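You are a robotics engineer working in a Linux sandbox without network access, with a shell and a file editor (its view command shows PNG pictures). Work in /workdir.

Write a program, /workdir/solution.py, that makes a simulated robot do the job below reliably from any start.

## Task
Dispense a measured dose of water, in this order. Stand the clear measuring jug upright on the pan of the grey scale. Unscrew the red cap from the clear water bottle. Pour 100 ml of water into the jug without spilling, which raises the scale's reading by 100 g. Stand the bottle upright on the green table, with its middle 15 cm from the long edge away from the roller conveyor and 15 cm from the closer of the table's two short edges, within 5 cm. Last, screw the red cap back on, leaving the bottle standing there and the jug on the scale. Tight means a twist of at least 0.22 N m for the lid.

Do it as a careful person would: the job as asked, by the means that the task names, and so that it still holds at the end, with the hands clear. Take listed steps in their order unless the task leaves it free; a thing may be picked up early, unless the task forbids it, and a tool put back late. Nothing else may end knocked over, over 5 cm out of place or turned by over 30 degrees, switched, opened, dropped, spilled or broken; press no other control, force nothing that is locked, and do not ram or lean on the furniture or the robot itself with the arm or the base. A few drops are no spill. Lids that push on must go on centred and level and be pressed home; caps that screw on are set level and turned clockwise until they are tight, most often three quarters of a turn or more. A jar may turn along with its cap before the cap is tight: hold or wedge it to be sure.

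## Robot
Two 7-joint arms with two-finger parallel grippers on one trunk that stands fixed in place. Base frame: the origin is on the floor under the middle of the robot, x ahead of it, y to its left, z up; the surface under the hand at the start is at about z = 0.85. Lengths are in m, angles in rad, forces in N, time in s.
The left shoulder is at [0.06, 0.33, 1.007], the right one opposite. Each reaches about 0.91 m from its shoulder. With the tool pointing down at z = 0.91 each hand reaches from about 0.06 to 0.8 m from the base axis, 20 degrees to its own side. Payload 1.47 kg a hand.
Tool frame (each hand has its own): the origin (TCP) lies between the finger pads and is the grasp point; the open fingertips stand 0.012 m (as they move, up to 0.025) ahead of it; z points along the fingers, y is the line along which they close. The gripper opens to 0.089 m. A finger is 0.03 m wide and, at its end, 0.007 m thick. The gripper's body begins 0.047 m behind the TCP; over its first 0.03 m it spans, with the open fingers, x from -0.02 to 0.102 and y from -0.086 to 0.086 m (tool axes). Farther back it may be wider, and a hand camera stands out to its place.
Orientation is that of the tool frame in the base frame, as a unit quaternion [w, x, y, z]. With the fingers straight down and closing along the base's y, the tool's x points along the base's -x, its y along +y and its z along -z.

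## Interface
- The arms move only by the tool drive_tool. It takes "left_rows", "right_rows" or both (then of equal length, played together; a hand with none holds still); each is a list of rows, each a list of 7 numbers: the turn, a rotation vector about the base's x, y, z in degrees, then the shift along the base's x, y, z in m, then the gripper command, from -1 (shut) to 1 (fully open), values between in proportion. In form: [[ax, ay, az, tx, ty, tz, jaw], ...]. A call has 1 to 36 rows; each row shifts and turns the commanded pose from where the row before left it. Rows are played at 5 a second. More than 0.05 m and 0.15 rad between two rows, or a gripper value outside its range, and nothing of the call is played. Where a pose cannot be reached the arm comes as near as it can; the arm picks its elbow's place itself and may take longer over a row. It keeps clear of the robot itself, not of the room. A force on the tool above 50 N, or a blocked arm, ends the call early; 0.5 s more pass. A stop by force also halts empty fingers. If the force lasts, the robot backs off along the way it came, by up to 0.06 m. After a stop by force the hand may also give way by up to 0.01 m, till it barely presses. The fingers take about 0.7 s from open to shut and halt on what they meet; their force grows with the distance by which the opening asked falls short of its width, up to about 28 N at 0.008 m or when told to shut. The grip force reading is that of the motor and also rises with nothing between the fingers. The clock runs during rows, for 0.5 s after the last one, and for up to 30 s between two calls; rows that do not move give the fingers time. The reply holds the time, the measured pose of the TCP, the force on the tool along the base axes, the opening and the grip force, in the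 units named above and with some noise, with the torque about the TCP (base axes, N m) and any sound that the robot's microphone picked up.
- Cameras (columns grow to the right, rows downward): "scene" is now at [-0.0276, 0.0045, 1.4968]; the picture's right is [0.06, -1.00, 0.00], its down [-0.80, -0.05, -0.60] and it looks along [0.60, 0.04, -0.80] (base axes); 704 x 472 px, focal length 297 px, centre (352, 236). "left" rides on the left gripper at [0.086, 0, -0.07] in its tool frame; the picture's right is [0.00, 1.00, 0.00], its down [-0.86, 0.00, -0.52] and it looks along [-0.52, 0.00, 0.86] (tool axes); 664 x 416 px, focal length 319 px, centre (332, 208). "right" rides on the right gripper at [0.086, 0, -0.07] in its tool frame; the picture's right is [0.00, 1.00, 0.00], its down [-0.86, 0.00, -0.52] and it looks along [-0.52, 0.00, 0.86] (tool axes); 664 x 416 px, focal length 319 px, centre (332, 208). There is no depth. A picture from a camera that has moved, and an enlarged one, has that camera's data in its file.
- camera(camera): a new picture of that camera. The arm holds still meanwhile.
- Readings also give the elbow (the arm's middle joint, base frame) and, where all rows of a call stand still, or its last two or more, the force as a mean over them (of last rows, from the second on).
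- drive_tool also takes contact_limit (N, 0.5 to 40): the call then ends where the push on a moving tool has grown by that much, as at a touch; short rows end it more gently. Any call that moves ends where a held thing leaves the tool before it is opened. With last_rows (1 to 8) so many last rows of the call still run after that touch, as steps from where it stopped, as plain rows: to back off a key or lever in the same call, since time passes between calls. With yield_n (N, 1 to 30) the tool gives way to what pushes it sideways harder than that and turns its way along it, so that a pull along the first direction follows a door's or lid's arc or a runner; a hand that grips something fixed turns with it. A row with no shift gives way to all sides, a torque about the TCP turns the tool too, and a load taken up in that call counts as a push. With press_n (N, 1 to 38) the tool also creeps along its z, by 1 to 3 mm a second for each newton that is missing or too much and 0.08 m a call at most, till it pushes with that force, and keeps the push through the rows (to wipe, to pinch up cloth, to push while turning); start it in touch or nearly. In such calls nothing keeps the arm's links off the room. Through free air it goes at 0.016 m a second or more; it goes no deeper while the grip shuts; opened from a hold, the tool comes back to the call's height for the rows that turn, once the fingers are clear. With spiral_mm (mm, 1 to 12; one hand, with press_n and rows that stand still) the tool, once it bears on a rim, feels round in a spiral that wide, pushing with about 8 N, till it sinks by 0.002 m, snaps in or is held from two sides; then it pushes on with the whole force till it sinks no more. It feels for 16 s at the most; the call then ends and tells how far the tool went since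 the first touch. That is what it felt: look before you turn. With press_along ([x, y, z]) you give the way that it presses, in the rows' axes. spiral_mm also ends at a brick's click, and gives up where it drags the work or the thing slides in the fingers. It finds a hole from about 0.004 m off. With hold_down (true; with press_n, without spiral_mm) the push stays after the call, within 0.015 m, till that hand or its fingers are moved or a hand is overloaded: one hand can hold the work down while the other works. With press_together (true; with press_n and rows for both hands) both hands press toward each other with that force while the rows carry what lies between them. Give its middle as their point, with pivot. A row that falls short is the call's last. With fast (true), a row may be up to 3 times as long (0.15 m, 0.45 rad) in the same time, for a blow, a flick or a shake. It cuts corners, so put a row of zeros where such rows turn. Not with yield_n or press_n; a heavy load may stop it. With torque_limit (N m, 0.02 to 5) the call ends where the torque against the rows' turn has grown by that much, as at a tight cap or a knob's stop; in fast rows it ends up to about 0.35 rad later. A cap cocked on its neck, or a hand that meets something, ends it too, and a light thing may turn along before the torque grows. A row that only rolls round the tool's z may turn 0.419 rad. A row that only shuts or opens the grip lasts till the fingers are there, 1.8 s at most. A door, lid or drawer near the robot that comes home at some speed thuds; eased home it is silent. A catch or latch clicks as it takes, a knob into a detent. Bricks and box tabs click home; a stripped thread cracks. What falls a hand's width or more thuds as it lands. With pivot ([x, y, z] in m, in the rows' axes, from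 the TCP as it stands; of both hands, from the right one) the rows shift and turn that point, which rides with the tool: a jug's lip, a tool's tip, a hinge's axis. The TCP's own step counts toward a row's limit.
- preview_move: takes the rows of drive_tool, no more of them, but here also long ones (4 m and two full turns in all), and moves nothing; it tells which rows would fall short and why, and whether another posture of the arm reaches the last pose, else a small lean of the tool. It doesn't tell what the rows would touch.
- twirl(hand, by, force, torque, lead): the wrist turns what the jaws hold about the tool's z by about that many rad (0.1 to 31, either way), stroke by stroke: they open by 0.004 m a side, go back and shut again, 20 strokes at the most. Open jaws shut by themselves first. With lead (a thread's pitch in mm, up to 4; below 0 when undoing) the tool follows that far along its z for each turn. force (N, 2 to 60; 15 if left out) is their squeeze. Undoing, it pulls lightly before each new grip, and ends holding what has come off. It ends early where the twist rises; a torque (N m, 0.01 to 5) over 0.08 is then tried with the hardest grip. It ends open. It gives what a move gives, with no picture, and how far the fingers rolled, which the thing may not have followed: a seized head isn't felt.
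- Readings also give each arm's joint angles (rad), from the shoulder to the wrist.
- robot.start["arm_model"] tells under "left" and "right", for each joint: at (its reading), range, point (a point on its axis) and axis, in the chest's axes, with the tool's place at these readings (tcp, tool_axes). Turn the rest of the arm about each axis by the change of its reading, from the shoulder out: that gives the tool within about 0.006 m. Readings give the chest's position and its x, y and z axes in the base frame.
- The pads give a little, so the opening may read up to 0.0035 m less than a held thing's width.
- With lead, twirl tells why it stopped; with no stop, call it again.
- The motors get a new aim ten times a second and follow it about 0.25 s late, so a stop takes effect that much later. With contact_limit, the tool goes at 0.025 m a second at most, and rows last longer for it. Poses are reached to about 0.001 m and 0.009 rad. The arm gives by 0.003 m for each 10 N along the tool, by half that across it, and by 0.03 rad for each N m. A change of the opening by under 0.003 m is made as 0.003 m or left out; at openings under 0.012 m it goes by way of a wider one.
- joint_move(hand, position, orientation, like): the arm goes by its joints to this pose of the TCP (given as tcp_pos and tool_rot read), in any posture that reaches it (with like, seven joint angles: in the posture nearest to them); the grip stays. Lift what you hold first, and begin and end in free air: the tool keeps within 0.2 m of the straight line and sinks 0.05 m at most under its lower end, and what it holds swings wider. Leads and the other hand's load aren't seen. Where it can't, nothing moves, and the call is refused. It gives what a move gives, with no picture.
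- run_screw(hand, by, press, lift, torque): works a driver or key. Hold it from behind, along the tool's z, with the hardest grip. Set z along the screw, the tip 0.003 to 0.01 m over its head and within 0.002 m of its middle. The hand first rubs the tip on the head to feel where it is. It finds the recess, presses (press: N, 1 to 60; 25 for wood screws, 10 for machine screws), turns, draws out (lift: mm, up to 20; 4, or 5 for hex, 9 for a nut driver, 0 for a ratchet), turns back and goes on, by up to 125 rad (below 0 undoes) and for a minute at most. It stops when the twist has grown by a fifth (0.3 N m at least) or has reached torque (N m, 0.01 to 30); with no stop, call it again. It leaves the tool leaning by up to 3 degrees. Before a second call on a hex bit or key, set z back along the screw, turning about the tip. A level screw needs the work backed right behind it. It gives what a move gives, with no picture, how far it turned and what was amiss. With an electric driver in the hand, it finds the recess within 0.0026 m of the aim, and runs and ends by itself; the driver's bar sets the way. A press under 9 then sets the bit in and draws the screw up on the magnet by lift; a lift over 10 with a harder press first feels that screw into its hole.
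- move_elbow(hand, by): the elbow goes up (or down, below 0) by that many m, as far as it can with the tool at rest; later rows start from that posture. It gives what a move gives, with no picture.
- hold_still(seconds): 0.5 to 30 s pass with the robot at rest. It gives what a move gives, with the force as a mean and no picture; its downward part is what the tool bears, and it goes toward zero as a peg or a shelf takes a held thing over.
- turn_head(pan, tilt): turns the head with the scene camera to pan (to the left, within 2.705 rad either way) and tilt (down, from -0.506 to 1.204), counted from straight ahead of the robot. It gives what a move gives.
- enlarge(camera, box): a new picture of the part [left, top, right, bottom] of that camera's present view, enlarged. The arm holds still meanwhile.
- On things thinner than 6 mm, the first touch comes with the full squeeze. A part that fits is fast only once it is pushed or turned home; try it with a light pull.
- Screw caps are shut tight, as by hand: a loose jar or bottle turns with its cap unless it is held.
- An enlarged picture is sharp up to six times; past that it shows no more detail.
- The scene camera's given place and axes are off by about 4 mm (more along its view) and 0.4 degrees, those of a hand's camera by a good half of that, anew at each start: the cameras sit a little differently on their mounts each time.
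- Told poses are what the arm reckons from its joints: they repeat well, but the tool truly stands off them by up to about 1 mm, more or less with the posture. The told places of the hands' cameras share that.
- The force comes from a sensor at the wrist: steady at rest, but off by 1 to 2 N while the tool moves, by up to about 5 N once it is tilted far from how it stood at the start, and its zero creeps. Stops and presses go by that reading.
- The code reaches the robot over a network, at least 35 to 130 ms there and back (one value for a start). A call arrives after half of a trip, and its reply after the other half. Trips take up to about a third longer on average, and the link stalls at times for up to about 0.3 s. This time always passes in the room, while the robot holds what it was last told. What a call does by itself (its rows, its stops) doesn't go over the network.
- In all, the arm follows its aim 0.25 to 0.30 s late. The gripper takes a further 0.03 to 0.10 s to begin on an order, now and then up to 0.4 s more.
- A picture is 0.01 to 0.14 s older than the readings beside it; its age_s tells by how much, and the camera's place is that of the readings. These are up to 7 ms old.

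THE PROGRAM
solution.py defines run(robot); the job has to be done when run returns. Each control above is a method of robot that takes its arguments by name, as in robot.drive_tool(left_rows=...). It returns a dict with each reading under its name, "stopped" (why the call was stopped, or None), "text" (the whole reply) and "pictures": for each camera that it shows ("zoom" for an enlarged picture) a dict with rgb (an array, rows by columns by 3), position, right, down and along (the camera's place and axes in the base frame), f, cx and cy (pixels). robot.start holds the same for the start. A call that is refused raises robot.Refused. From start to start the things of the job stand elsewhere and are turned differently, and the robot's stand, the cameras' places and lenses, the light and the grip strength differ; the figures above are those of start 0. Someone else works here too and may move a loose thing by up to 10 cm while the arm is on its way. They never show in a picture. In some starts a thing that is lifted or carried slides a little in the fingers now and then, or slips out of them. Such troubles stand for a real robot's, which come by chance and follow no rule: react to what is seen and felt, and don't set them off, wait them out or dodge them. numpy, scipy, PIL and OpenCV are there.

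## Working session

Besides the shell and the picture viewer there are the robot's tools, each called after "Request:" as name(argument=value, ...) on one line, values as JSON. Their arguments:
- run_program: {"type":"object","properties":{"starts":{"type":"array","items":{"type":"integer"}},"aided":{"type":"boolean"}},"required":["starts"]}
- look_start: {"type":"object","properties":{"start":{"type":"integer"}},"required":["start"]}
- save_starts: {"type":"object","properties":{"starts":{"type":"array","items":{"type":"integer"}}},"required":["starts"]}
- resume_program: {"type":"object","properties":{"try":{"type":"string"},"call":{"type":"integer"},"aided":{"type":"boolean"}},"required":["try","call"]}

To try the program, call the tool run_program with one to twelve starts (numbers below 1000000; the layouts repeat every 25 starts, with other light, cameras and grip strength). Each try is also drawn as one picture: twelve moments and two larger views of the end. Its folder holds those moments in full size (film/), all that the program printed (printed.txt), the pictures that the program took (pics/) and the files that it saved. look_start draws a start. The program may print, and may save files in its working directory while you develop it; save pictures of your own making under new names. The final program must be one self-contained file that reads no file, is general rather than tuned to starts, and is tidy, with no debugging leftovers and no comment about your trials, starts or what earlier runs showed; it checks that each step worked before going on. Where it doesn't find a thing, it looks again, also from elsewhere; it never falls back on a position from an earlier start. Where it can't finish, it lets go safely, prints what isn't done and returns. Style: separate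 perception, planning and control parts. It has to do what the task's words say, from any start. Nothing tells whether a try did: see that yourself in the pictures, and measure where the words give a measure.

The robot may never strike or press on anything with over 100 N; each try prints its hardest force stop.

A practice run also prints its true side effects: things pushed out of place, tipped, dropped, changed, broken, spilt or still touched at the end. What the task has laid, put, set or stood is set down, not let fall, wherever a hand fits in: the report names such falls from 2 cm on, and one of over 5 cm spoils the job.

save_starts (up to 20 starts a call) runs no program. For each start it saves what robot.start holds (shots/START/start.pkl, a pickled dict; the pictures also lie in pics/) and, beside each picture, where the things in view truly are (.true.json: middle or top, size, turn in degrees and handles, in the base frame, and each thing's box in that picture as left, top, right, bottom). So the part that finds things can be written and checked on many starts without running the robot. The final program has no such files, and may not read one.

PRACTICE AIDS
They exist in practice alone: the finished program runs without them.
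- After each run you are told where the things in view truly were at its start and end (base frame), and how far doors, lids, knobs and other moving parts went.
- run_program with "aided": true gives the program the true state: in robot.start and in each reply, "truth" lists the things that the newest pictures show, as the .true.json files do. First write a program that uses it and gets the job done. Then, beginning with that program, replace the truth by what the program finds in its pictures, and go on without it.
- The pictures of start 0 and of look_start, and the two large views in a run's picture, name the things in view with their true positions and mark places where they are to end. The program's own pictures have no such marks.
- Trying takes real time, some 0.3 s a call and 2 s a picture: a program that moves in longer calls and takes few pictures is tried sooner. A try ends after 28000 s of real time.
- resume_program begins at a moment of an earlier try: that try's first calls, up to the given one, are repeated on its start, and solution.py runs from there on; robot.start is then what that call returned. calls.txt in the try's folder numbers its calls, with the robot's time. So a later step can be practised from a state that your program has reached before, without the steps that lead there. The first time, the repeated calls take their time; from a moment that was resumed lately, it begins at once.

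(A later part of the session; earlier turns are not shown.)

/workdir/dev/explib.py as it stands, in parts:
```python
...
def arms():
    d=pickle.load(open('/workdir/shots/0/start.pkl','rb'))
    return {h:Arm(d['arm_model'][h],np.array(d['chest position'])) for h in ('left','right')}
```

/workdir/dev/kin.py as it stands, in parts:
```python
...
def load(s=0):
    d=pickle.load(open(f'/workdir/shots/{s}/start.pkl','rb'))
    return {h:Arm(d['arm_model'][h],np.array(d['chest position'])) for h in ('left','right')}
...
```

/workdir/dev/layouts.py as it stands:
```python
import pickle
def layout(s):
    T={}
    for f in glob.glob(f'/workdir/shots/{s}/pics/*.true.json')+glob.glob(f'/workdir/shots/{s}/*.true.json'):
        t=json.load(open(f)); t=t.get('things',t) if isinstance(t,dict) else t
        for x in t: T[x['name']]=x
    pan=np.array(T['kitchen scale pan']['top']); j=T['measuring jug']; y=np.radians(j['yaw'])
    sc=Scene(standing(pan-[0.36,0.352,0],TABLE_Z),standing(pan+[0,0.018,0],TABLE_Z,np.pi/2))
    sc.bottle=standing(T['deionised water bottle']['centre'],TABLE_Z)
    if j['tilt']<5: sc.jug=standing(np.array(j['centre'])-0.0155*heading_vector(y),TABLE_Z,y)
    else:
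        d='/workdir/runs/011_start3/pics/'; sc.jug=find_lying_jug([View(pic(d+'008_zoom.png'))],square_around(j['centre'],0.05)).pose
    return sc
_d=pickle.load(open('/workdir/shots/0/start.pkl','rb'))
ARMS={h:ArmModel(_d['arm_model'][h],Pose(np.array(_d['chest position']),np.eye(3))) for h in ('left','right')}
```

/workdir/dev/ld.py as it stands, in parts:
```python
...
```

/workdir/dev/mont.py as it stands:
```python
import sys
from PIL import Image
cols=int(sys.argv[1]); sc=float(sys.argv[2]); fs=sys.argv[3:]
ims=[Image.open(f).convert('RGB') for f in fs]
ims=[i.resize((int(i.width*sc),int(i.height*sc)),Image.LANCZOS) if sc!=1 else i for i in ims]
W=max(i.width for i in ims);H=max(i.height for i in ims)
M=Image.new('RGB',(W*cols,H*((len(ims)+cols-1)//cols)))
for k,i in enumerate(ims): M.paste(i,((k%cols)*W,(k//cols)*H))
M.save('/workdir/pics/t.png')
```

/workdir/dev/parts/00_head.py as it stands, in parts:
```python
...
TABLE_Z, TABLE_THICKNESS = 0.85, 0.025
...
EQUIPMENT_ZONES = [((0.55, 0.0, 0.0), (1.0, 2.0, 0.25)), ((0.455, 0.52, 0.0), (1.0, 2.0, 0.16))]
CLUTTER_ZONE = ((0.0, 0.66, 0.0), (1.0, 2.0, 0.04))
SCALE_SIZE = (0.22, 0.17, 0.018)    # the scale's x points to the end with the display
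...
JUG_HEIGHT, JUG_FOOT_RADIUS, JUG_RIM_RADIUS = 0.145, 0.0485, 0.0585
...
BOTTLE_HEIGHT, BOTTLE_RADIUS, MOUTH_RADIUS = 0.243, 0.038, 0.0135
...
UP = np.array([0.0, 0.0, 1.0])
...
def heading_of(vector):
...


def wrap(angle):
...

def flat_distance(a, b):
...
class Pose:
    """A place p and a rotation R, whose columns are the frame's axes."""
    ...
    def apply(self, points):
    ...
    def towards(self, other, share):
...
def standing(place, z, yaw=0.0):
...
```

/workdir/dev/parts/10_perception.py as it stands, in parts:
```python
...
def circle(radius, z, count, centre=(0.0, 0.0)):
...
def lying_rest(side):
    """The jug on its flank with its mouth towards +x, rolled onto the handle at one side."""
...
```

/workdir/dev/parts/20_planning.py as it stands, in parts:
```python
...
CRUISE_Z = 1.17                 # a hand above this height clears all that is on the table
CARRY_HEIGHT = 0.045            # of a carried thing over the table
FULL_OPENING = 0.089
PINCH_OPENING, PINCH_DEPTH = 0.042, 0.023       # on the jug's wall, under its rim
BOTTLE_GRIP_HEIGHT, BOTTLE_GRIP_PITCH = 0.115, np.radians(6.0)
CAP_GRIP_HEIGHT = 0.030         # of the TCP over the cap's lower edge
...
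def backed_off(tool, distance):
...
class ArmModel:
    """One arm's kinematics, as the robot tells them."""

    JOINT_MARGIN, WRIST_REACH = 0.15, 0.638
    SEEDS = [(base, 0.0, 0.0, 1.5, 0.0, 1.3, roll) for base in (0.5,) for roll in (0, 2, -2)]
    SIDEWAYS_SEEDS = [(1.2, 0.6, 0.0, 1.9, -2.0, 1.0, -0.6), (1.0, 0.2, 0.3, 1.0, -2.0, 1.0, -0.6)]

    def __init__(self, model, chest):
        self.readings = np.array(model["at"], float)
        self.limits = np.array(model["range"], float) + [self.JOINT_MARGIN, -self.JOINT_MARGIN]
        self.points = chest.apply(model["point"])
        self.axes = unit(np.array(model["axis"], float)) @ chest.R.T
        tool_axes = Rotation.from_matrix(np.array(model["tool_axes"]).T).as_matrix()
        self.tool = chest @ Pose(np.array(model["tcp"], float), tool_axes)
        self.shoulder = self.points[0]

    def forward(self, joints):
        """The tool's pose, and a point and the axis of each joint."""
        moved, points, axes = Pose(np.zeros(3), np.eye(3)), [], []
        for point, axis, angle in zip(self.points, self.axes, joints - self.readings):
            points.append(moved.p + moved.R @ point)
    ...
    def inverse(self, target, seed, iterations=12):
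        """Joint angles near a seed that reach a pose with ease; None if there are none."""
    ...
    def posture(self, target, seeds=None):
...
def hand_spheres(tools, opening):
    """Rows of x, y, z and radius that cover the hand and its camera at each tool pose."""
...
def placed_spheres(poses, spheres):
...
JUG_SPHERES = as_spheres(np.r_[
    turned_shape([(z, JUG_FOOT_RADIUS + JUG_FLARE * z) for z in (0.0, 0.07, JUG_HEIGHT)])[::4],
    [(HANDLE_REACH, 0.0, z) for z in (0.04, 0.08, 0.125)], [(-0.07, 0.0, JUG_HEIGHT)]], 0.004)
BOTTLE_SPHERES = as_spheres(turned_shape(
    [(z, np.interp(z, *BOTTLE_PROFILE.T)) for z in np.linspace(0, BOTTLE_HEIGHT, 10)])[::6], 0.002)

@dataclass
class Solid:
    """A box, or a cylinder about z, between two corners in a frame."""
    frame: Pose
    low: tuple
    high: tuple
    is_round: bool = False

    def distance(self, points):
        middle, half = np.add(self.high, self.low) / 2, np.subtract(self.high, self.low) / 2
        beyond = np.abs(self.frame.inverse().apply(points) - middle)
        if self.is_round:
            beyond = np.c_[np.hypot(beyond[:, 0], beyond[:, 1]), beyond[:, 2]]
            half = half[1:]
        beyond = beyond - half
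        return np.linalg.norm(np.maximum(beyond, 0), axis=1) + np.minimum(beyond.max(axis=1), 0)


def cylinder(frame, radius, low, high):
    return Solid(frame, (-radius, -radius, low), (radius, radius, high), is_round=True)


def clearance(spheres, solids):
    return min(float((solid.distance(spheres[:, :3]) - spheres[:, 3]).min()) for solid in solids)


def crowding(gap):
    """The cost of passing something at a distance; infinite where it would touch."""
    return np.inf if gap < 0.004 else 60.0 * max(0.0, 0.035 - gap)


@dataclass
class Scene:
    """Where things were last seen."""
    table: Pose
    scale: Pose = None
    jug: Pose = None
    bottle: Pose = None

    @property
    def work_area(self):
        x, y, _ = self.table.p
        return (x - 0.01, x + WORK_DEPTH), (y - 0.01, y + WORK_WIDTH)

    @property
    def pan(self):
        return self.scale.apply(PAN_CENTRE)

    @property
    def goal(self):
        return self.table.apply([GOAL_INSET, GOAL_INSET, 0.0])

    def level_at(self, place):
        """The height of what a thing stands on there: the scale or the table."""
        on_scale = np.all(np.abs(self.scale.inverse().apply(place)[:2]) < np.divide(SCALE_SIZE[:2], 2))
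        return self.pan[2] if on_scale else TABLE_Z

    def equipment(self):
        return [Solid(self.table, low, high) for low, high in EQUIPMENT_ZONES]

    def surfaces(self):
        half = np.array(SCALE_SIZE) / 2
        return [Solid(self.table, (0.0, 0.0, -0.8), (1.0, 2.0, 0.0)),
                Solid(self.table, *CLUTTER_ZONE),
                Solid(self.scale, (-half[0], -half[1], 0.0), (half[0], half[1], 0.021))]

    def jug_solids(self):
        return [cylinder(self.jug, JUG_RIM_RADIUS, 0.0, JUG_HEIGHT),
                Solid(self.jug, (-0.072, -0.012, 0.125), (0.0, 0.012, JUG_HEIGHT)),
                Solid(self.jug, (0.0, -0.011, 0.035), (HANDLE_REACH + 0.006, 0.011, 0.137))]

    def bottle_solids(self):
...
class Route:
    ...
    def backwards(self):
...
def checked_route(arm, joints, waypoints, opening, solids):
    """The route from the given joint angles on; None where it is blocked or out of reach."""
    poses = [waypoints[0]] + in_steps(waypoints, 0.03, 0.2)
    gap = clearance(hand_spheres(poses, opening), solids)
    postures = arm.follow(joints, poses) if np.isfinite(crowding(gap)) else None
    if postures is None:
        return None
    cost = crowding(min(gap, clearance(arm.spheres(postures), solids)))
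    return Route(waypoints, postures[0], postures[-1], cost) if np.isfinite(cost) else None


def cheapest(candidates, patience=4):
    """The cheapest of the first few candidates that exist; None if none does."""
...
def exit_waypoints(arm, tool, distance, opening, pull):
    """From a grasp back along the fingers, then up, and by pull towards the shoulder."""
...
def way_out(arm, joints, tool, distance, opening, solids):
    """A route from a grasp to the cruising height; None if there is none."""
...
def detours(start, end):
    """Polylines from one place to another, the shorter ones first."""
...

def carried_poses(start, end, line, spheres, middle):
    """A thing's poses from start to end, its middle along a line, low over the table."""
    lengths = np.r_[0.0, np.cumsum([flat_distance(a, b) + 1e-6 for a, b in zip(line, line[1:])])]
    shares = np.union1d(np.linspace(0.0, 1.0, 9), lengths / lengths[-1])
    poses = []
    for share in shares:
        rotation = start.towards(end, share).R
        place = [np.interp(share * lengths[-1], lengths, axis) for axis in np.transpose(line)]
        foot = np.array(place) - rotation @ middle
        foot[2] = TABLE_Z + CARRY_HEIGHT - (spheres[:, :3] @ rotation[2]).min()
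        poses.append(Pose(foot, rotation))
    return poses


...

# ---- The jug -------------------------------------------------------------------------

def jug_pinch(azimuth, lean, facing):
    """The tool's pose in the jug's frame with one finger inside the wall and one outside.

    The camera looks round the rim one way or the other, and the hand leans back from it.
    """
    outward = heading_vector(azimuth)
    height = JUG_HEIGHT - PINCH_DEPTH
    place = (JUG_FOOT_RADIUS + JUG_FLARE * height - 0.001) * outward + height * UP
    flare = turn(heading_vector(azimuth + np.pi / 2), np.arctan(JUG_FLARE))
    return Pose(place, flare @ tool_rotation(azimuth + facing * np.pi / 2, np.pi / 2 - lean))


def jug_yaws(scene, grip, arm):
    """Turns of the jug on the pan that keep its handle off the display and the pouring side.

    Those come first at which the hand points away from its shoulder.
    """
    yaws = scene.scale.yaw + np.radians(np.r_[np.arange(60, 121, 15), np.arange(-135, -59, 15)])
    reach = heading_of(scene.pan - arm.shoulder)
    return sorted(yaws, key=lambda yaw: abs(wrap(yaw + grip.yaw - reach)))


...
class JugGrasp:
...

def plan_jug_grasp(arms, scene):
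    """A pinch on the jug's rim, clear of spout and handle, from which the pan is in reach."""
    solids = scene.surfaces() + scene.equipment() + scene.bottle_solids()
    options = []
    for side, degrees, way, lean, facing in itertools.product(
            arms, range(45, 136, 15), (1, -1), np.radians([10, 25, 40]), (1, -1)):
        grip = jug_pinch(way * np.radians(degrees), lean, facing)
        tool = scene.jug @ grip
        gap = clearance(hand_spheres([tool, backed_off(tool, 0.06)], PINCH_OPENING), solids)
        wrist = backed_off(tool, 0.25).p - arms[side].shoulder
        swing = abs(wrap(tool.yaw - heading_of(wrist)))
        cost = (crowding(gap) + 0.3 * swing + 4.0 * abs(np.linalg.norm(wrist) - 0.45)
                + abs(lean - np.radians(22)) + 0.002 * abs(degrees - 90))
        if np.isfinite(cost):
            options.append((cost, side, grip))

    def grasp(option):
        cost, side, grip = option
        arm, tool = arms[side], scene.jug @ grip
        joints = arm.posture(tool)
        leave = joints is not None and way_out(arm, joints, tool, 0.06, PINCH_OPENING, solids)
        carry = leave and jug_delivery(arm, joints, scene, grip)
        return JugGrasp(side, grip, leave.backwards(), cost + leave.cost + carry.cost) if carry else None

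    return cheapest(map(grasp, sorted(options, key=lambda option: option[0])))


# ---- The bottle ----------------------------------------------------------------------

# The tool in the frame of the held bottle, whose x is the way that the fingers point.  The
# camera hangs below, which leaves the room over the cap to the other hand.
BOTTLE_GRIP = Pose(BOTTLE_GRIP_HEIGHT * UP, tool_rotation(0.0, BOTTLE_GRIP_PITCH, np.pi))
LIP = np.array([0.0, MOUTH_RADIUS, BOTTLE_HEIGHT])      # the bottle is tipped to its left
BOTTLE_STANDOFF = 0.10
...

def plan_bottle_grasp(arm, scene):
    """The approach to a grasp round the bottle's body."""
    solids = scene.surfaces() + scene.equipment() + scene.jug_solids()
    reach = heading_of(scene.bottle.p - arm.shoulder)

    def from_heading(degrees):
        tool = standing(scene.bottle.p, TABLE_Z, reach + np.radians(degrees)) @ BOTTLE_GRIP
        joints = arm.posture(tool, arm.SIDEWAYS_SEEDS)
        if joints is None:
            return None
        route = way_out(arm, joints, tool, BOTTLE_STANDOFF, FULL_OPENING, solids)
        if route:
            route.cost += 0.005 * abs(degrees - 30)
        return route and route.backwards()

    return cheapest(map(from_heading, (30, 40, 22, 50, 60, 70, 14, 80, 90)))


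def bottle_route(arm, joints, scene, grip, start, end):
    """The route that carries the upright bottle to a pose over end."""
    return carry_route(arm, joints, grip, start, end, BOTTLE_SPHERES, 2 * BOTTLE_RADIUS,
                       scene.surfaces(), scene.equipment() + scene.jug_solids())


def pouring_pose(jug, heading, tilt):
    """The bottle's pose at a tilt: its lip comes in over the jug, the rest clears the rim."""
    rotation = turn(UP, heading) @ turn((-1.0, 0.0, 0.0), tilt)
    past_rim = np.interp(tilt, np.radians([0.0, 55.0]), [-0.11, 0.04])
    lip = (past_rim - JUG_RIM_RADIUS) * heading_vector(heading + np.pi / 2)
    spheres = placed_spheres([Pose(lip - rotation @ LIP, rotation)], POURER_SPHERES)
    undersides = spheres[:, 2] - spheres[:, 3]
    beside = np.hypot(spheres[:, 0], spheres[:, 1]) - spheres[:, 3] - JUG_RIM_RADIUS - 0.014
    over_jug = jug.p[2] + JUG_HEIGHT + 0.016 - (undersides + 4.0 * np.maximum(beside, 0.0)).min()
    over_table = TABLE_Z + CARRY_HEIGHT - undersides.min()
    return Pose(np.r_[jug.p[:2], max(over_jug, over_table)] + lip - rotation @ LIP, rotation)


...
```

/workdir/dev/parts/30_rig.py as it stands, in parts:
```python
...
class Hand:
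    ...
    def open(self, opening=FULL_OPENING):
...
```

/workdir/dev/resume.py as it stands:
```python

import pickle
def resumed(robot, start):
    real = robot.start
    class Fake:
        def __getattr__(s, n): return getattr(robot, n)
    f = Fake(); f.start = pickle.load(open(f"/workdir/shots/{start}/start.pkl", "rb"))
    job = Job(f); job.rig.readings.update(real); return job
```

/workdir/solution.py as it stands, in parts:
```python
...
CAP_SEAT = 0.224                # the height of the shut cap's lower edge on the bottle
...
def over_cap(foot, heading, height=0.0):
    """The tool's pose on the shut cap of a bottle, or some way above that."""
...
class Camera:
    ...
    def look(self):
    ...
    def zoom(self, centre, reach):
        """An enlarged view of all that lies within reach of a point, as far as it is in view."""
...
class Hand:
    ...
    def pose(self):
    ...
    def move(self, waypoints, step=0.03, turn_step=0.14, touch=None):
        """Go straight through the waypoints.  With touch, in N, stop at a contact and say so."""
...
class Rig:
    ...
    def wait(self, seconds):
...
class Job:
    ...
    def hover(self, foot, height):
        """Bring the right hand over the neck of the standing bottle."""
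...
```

```bash
cd /workdir; cp -r dev/parts dev/parts_v1; python - <<'E'
p='dev/parts/20_planning.py'; s=open(p).read()
def rep(a,b,new):
    global s
    i=s.index(a); j=s.index(b,i); s=s[:i]+new+s[j:]
def sub(a,b):
    global s
    assert a in s, a
    s=s.replace(a,b)
sub('''CARRY_HEIGHT = 0.045            # of a carried thing over the table
''','''JUG_LIFT, BOTTLE_LIFT = 0.04, 0.025     # how high they are carried over the table
''')
sub('''PINCH_OPENING, PINCH_DEPTH = 0.042, 0.023       # on the jug's wall, under its rim
''','''PINCH_OPENING, PINCH_STANDOFF = 0.042, 0.06     # at the jug's rim
''')
sub('''    SEEDS = [(base, 0.0, 0.0, 1.5, 0.0, 1.3, roll) for base in (0.5,) for roll in (0, 2, -2)]
    SIDEWAYS_SEEDS = [(1.2, 0.6, 0.0, 1.9, -2.0, 1.0, -0.6), (1.0, 0.2, 0.3, 1.0, -2.0, 1.0, -0.6)]
''','''    SEEDS = [(0.5, 0.0, 0.0, 1.5, 0.0, 1.3, roll) for roll in (0.0, 2.0, -2.0)]
    SIDEWAYS_SEEDS = [(1.1, -0.4, -0.1, 2.2, -1.7, 0.8, -1.4)]
''')
sub('''        self.shoulder = self.points[0]
''','''        self.shoulder = self.points[0]
        self.side = float(np.sign(self.shoulder[1]))
        other_shoulder = standing(self.shoulder * [1.0, -1.0, 1.0], 0.0)
        self.rest_of_robot = [Solid(chest, (-0.5, -0.2, -1.0), (-0.11, 0.2, 0.7)),
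                              cylinder(other_shoulder, 0.12, 0.0, 1.4)]
''')
sub('''    cost = crowding(min(gap, clearance(arm.spheres(postures), solids)))
''','''    cost = crowding(min(gap, clearance(arm.spheres(postures), solids + arm.rest_of_robot)))
''')
rep('    def level_at(','    def jug_solids(','''    @property
    def jug_is_on_pan(self):
        return self.jug.tilt < 0.1 and flat_distance(self.jug.p, self.pan) < 0.025

    def level_at(self, place):
        """The height of what a thing stands on there: the scale or the table."""
        over_scale = self.scale_solid().distance([[place[0], place[1], TABLE_Z + 0.01]])[0] < 0
        return self.pan[2] if over_scale else TABLE_Z

    def equipment(self):
        return [Solid(self.table, low, high) for low, high in EQUIPMENT_ZONES]

    def scale_solid(self):
        x, y, _ = np.array(SCALE_SIZE) / 2
        return Solid(self.scale, (-x, -y, 0.0), (x, y, 0.021))

    def surfaces(self):
        return [Solid(self.table, (0.0, 0.0, -0.8), (1.0, 2.0, 0.0)),
                Solid(self.table, *CLUTTER_ZONE), self.scale_solid()]

''')
sub('''    bottle: Pose = None

''','''    bottle: Pose = None
    capped: bool = True

''')
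rep('def carried_poses(','# ---- The jug ---','''@dataclass
class Load:
    """A carried thing: its spheres, the opening that holds it and the height to carry it at."""
    spheres: np.ndarray
    opening: float
    lift: float

    @property
    def middle(self):
        return self.spheres[:, 2].max() / 2 * UP


JUG_LOAD = Load(JUG_SPHERES, PINCH_OPENING, JUG_LIFT)
BOTTLE_LOAD = Load(BOTTLE_SPHERES, 2 * BOTTLE_RADIUS, BOTTLE_LIFT)


def carried_poses(load, start, end, line):
    """A load's poses from start to end, its middle along a line, low over the table."""
    lengths = np.r_[0.0, np.cumsum([flat_distance(a, b) + 1e-6 for a, b in zip(line, line[1:])])]
    poses = []
    for share in np.union1d(np.linspace(0.0, 1.0, 9), lengths / lengths[-1]):
        rotation = start.towards(end, share).R
        place = [np.interp(share * lengths[-1], lengths, axis) for axis in np.transpose(line)]
        foot = np.array(place) - rotation @ load.middle
        foot[2] = TABLE_Z + load.lift - (load.spheres[:, :3] @ rotation[2]).min()
        poses.append(Pose(foot, rotation))
    return poses


def carry_route(arm, joints, load, grip, start, end, surfaces, obstacles):
    """The tool's route that lifts a load, takes it round obstacles and holds it over end."""
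    near = min(0.02, clearance(placed_spheres([start, end], load.spheres), obstacles) - 0.002)

    def along(line):
        poses = carried_poses(load, start, end, line)
        gap = clearance(placed_spheres(poses, load.spheres), obstacles)
        route = gap > near and checked_route(arm, joints, [pose @ grip for pose in [start] + poses],
                                             load.opening, surfaces + obstacles)
        if not route:
            return None
        route.cost += crowding(max(gap, 0.005)) + 2.0 * sum(map(flat_distance, line, line[1:]))
        return route

    return cheapest(map(along, detours(start.apply(load.middle), end.apply(load.middle))))


''')
sub('''    height = JUG_HEIGHT - PINCH_DEPTH
''','''    height = JUG_HEIGHT - np.interp(lean, np.radians([25, 40, 55]), [0.023, 0.012, 0.002])
''')
rep('def jug_yaws(','@dataclass\nclass JugGrasp','''def places_on_pan(arm, scene, grip):
    """Poses of the jug on the pan that keep its handle off the display and the pouring side.

    Those come first at which the hand points away from its shoulder.
    """
    yaws = scene.scale.yaw + np.radians(np.r_[np.arange(60, 121, 15), np.arange(-135, -59, 15)])
    reach = heading_of(scene.pan - arm.shoulder)
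    yaws = sorted(yaws, key=lambda yaw: abs(wrap(yaw + grip.yaw - reach)))
    return [standing(scene.pan, scene.pan[2], yaw) for yaw in yaws[:5]]


def places_on_table(arm, scene, grip):
    """Free poses near a lying jug to stand it up in, the hand pointing away from its shoulder."""
    solids = [scene.scale_solid(), Solid(scene.table, *CLUTTER_ZONE)]
    solids += scene.equipment() + scene.bottle_solids()
    middle = scene.jug.apply(JUG_LOAD.middle)
    places = [middle] + [middle + shift for radius in (0.05, 0.1) for shift in circle(radius, 0, 8)]
    places = [place for place in places if scene.table.inverse().apply(place)[:2].min() > 0.08]
    poses = [standing(place, TABLE_Z, heading_of(place - arm.shoulder) - grip.yaw + swing)
             for place in places for swing in (0.0, 0.6, -0.6)]
    return [pose for pose in poses
            if clearance(placed_spheres([pose], JUG_SPHERES), solids) > 0.03][:9]


def jug_delivery(arm, joints, scene, grip):
    """The route that holds the gripped jug over the pan; one that lay, upright over the table."""
    surfaces, obstacles = scene.surfaces(), scene.equipment() + scene.bottle_solids()

    def to(end):
        down = arm.posture(end @ grip)
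        if down is None or not way_out(arm, down, end @ grip, PINCH_STANDOFF, PINCH_OPENING,
                                       obstacles):
            return None
        route = carry_route(arm, joints, JUG_LOAD, grip, scene.jug, end, surfaces, obstacles)
        if route:
            route.cost += 0.2 * scene.jug.gap(end)[1]
        return route

    places = places_on_pan if scene.jug.tilt < 0.5 else places_on_table
    return cheapest(map(to, places(arm, scene, grip)), patience=2)


''')
rep('def plan_jug_grasp(','# ---- The bottle ---','''def plan_jug_grasp(arms, scene):
    """A pinch on the jug's rim, clear of spout and handle, from which it can be delivered."""
    solids = scene.surfaces() + scene.equipment() + scene.bottle_solids()
    leans = np.radians([10, 25, 40] if scene.jug.tilt < 0.5 else [25, 40, 55])
    options = []
    for side, degrees, way, lean, facing in itertools.product(
            arms, range(45, 136, 15), (1, -1), leans, (1, -1)):
        grip = jug_pinch(way * np.radians(degrees), lean, facing)
        tool = scene.jug @ grip
        spheres = hand_spheres([tool, backed_off(tool, PINCH_STANDOFF)], PINCH_OPENING)
        wrist = backed_off(tool, 0.25).p - arms[side].shoulder
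        swing = abs(wrap(tool.yaw - heading_of(wrist)))
        cost = (crowding(clearance(spheres, solids)) + 4.0 * abs(np.linalg.norm(wrist) - 0.45)
                + 0.3 * swing + abs(lean - np.radians(22)) + 0.002 * abs(degrees - 90)
                + 3.0 * max(0.0, tool.R[2, 2] + 0.7))
        if np.isfinite(cost):
            options.append((cost, side, grip))

    def grasp(option):
        cost, side, grip = option
        arm, tool = arms[side], scene.jug @ grip
        joints = arm.posture(tool)
        leave = joints is not None and way_out(arm, joints, tool, PINCH_STANDOFF, PINCH_OPENING,
                                               solids)
        carry = leave and jug_delivery(arm, joints, scene, grip)
        if not carry:
            return None
        return JugGrasp(side, grip, leave.backwards(), cost + leave.cost + carry.cost)

    return cheapest(map(grasp, sorted(options, key=lambda option: option[0])))


''')
rep('def plan_bottle_grasp(','def pouring_pose(','''def plan_bottle_grasp(arm, scene):
    """The approach to a grasp round the bottle's body.

    It begins in a roomy place, where the arm can take up the posture that pouring needs.
    """
    solids = scene.surfaces() + scene.equipment() + scene.jug_solids()
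    reach = heading_of(scene.bottle.p - arm.shoulder)
    ready = standing((0.45, 0.0), CRUISE_Z, np.radians(-10.0)) @ BOTTLE_GRIP
    joints = arm.posture(ready, arm.SIDEWAYS_SEEDS)

    def approach(degrees, standoff):
        tool = standing(scene.bottle.p, TABLE_Z, reach + np.radians(degrees)) @ BOTTLE_GRIP
        way = [ready] + exit_waypoints(arm, tool, standoff, FULL_OPENING, 0.0)[::-1]
        route = checked_route(arm, joints, way, FULL_OPENING, solids)
        if route:
            route.cost += 0.005 * abs(degrees - 30)
        return route

    return cheapest(approach(degrees, standoff) for standoff in (BOTTLE_STANDOFF, 0.07)
                    for degrees in (30, 40, 22, 50, 60, 70, 14, 80, 90, 5))


def bottle_route(arm, joints, scene, grip, start, end):
    """The route that carries the upright bottle to a pose over end."""
    return carry_route(arm, joints, BOTTLE_LOAD, grip, start, end, scene.surfaces(),
                       scene.equipment() + scene.jug_solids() + [scene.scale_solid()])


''')
sub("over_table = TABLE_Z + CARRY_HEIGHT - undersides.min()","over_table = TABLE_Z + BOTTLE_LIFT + 0.02 * min(1.0, tilt / 0.3) - undersides.min()")
open(p,'w').write(s)
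E
cat > dev/t13.py <<'E'
exec(open('/workdir/dev/ld.py').read()); exec(open('/workdir/dev/layouts.py').read())
rng=np.random.default_rng(1); bad=0
def show(tag,sc):
    t=time.time(); g=plan_jug_grasp(ARMS,sc); t1=time.time()-t
    head='%s mid %s mouth %.0f'%(tag,sc.jug.apply(JUG_LOAD.middle)[:2].round(2),np.degrees(heading_of(sc.jug.R[:,2])))
    if g is None: print(head,'NO PLAN %.0fs'%t1); return
    tool=sc.jug@g.grip
    print(head,g.side,'%.0fs cost %.1f'%(t1,g.cost),'az %.0f lean %.0f pitch %.0f'%(np.degrees(heading_of(g.grip.p)),180-np.degrees(g.grip.tilt),np.degrees(np.arcsin(-tool.R[2,2]))),g.approach.last_joints.round(1))
show('3',layout(3))
for k in range(25):
    sc=layout(k); mid=sc.jug.p if k!=3 else sc.jug.apply(JUG_LOAD.middle)
    for _ in range(50):
        j=standing(mid,0,rng.uniform(0,6.28))@lying_rest(rng.choice([1,-1]))
        if clearance(placed_spheres([j],JUG_SPHERES),sc.bottle_solids()+[sc.scale_solid()]+sc.equipment())>0.02: break
    sc.jug=j; show(k,sc)
E
python dev/t13.py
```

```text
3 mid [0.52 0.17] mouth -135 left 1s cost 5.3 az -45 lean 40 pitch 43 [ 0.7 -0.   0.2  2.3 -0.9  1.2 -1.3]
0 mid [0.28 0.09] mouth -176 right 1s cost 1.4 az -45 lean 40 pitch 43 [ 0.8  0.   0.7  2.3 -1.2  0.9 -0.7]
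1 mid [0.4  0.23] mouth 52 left 1s cost 1.1 az -60 lean 55 pitch 48 [ 0.2 -0.  -0.4  2.3  0.8  1.2  0.1]
2 mid [0.41 0.14] mouth -19 left 1s cost 1.8 az 45 lean 55 pitch 56 [ 0.5  0.5 -0.   1.5 -0.2  1.7  0.3]
3 mid [0.52 0.17] mouth -62 right 1s cost 3.7 az 75 lean 25 pitch 23 [0.4 0.7 0.2 1.5 1.3 1.  0.2]
4 mid [0.42 0.17] mouth -122 left 1s cost 1.6 az -45 lean 40 pitch 43 [ 0.8 -0.1  0.3  2.3 -0.6  1.5 -1.1]
5 mid [0.37 0.17] mouth 88 left 1s cost 2.1 az -45 lean 55 pitch 56 [ 0.3 -0.4 -0.3  2.7  0.7  0.7  0.9]
6 mid [0.44 0.17] mouth 76 left 1s cost 1.2 az -60 lean 40 pitch 38 [ 0.3 -0.  -0.4  2.3  1.1  1.1  0.2]
7 mid [0.58 0.26] mouth -61 left 1s cost 1.9 az 60 lean 55 pitch 48 [ 0.5  0.6 -0.1  1.4 -0.7  1.4 -0.2]
8 mid [0.38 0.06] mouth -63 right 1s cost 1.6 az 45 lean 55 pitch 56 [0.5 0.1 0.  2.1 0.8 0.8 0.9]
9 mid [0.43 0.26] mouth 59 left 2s cost 3.7 az 135 lean 40 pitch 18 [ 0.3  0.2 -0.8  2.3  1.2  1.7 -0.8]
10 mid [0.51 0.22] mouth 114 left 4s cost 4.1 az 90 lean 40 pitch 23 [ 0.1  0.3 -0.5  2.1  1.   1.8  1.9]
11 mid [0.39 0.24] mouth -111 left 1s cost 1.6 az -45 lean 40 pitch 43 [ 0.7 -0.2  0.2  2.4 -0.5  1.5 -1. ]
12 mid [0.43 0.17] mouth 143 right 1s cost 2.4 az 135 lean 55 pitch 19 [ 0.8  0.4  0.5  2.  -1.8  1.   0.6]
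13 mid [0.47 0.2 ] mouth 152 right 2s cost 2.5 az 135 lean 40 pitch 18 [ 1.   0.5  0.4  1.8 -1.8  1.1  0.5]
14 mid [0.49 0.15] mouth 38 left 1s cost 2.0 az 45 lean 55 pitch 56 [ 0.3  0.5 -0.2  1.6  0.3  1.7  0.8]
15 mid [0.48 0.17] mouth 123 left 2s cost 3.1 az -75 lean 40 pitch 31 [ 1.5 -0.9 -1.1  2.9  0.8 -0.7  0.7]
16 mid [0.38 0.05] mouth 71 left 1s cost 1.2 az -45 lean 40 pitch 43 [ 0.4  0.  -0.1  2.3  1.   1.   0.6]
17 mid [0.36 0.1 ] mouth -2 left 1s cost 1.8 az 45 lean 55 pitch 56 [ 0.5  0.4 -0.   1.7  0.   1.7  0.6]
18 mid [0.4  0.25] mouth 92 left 4s cost 3.9 az 90 lean 40 pitch 23 [ 0.1  0.3 -0.5  2.   0.6  2.   1.7]
19 mid [0.43 0.11] mouth 26 left 1s cost 1.4 az -60 lean 55 pitch 48 [ 0.3  0.3 -0.1  1.9  0.8  1.3  0. ]
20 mid [0.41 0.13] mouth -85 left 1s cost 1.4 az 60 lean 55 pitch 48 [ 0.7  0.2  0.2  1.9 -0.8  1.3 -0. ]
21 mid [0.39 0.21] mouth -109 left 1s cost 1.5 az -45 lean 40 pitch 43 [ 0.7 -0.   0.2  2.3 -0.5  1.6 -1. ]
22 mid [0.56 0.24] mouth 135 left 3s cost 2.2 az 60 lean 55 pitch 48 [ 0.3 -0.1 -0.4  2.3  0.8  1.1  2. ]
23 mid [0.4  0.07] mouth 151 right 1s cost 1.8 az 45 lean 40 pitch 43 [ 0.9  0.3  0.4  1.9 -0.8  1.5 -1.2]
24 mid [0.44 0.15] mouth 164 right 1s cost 1.6 az -75 lean 55 pitch 38 [ 0.7  0.2  0.4  2.1 -1.6  0.5 -0.1]
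```

```bash
cd /workdir; grep -n -A3 "== close_bottle" runs/016_start18/log.txt | cut -c1-150; sed -n '268,274p' runs/016_start18/calls.txt | cut -c1-120; cat > dev/x3.py <<'E'

def run(robot):
    job = resumed(robot, 18); rig, R = job.rig, job.right
    R.jaw = -1.0; job.left.jaw = -1.0
    foot = np.array([0.435, -0.2, 0.85])
    rig.head_pan = 0.0; rig.head.look()
    job.hover(foot, 0.06)
    for h in (-90, -25, 20, 65):
        R.move([over_cap(foot, np.radians(h), 0.06)]); rig.wait(0.5)
        rig.head.zoom(R.pose.p - 0.045 * UP, 0.07)
    R.camera.zoom(foot + CAP_SEAT * UP, 0.07)
E
cat dev/parts_v1/*.py dev/resume.py dev/x3.py > solution.py
```

```text
882:== close_bottle
883-== hover
884-271 t=251.8 joint_move hand=right | [0.4357, -0.2, 1.2041] q[0.3, -0.2, 0.0, 1.5, 0.0, 1.8, 1.9] F[0.0, -0.3, -0.4] T[0.06, 0.0, -0.01] w0.0338
885-      truth cap [0.436, -0.199, 1.189] -64.0 0  INHAND [-0.001  -0.0004  0.0151]
268 245.4 s drive_tool
269 246.9 s hold_still
270 248.8 s drive_tool
271 251.8 s joint_move
272 252.9 s hold_still
273 254.0 s drive_tool
274 254.9 s drive_tool
```

Request:
resume_program(try="016_start18", call=270, aided=true)

```text
start 18: the program ran to its end; ended at 266 s after 17 calls; force stops 0; side effects: white spirit is still touched; white spirit/cap is still touched; picture: runs/018_start18/film.png
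truly, at the start (base frame, m): measuring jug middle [0.384, 0.249, 0.922], turned -168.0 degrees; kitchen scale pan top [0.65, 0.002, 0.868], turned 180.0 degrees; deionised water bottle middle [0.432, -0.128, 0.971], turned -162.0 degrees; deburring table top [0.45, 0.13, 0.85], turned -180.0 degrees; lid middle [0.432, -0.128, 1.085], turned -162.0 degrees
truly, at the end (base frame, m): measuring jug middle [0.633, -0.006, 0.94], turned -164.0 degrees; kitchen scale pan top [0.65, 0.002, 0.868], turned -180.0 degrees; deionised water bottle middle [0.435, -0.2, 0.972], turned -165.0 degrees; deburring table top [0.45, 0.13, 0.85], turned -180.0 degrees; lid middle [0.435, -0.201, 1.148], turned 91.0 degrees; kitchen scale middle [0.65, 0.02, 0.859], turned -180.0 degrees; kitchen scale tare button middle [0.595, 0.106, 0.869], slid to -0.0 (shut 0.0, open 0.002)
truly, parts that move: kitchen scale tare button slides from 0 (shut) to 2 (open) mm: -0 at the start, -0 to -0 on the way, -0 at the end; deburrer switch turns from 0 (shut) to 60 (open) degrees: 0 at the start, 0 to 0 on the way, 0 at the end; abrasive disc turns from 0 (shut) to 360 (open) degrees: 0 at the start, 0 to 0 on the way, 0 at the end
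```

```bash
cd /workdir; d=$(ls -d runs/* | tail -1); python dev/mont.py 5 0.5 $(ls $d/pics/*zoom.png | tail -5)
```

```text
(no output)
```

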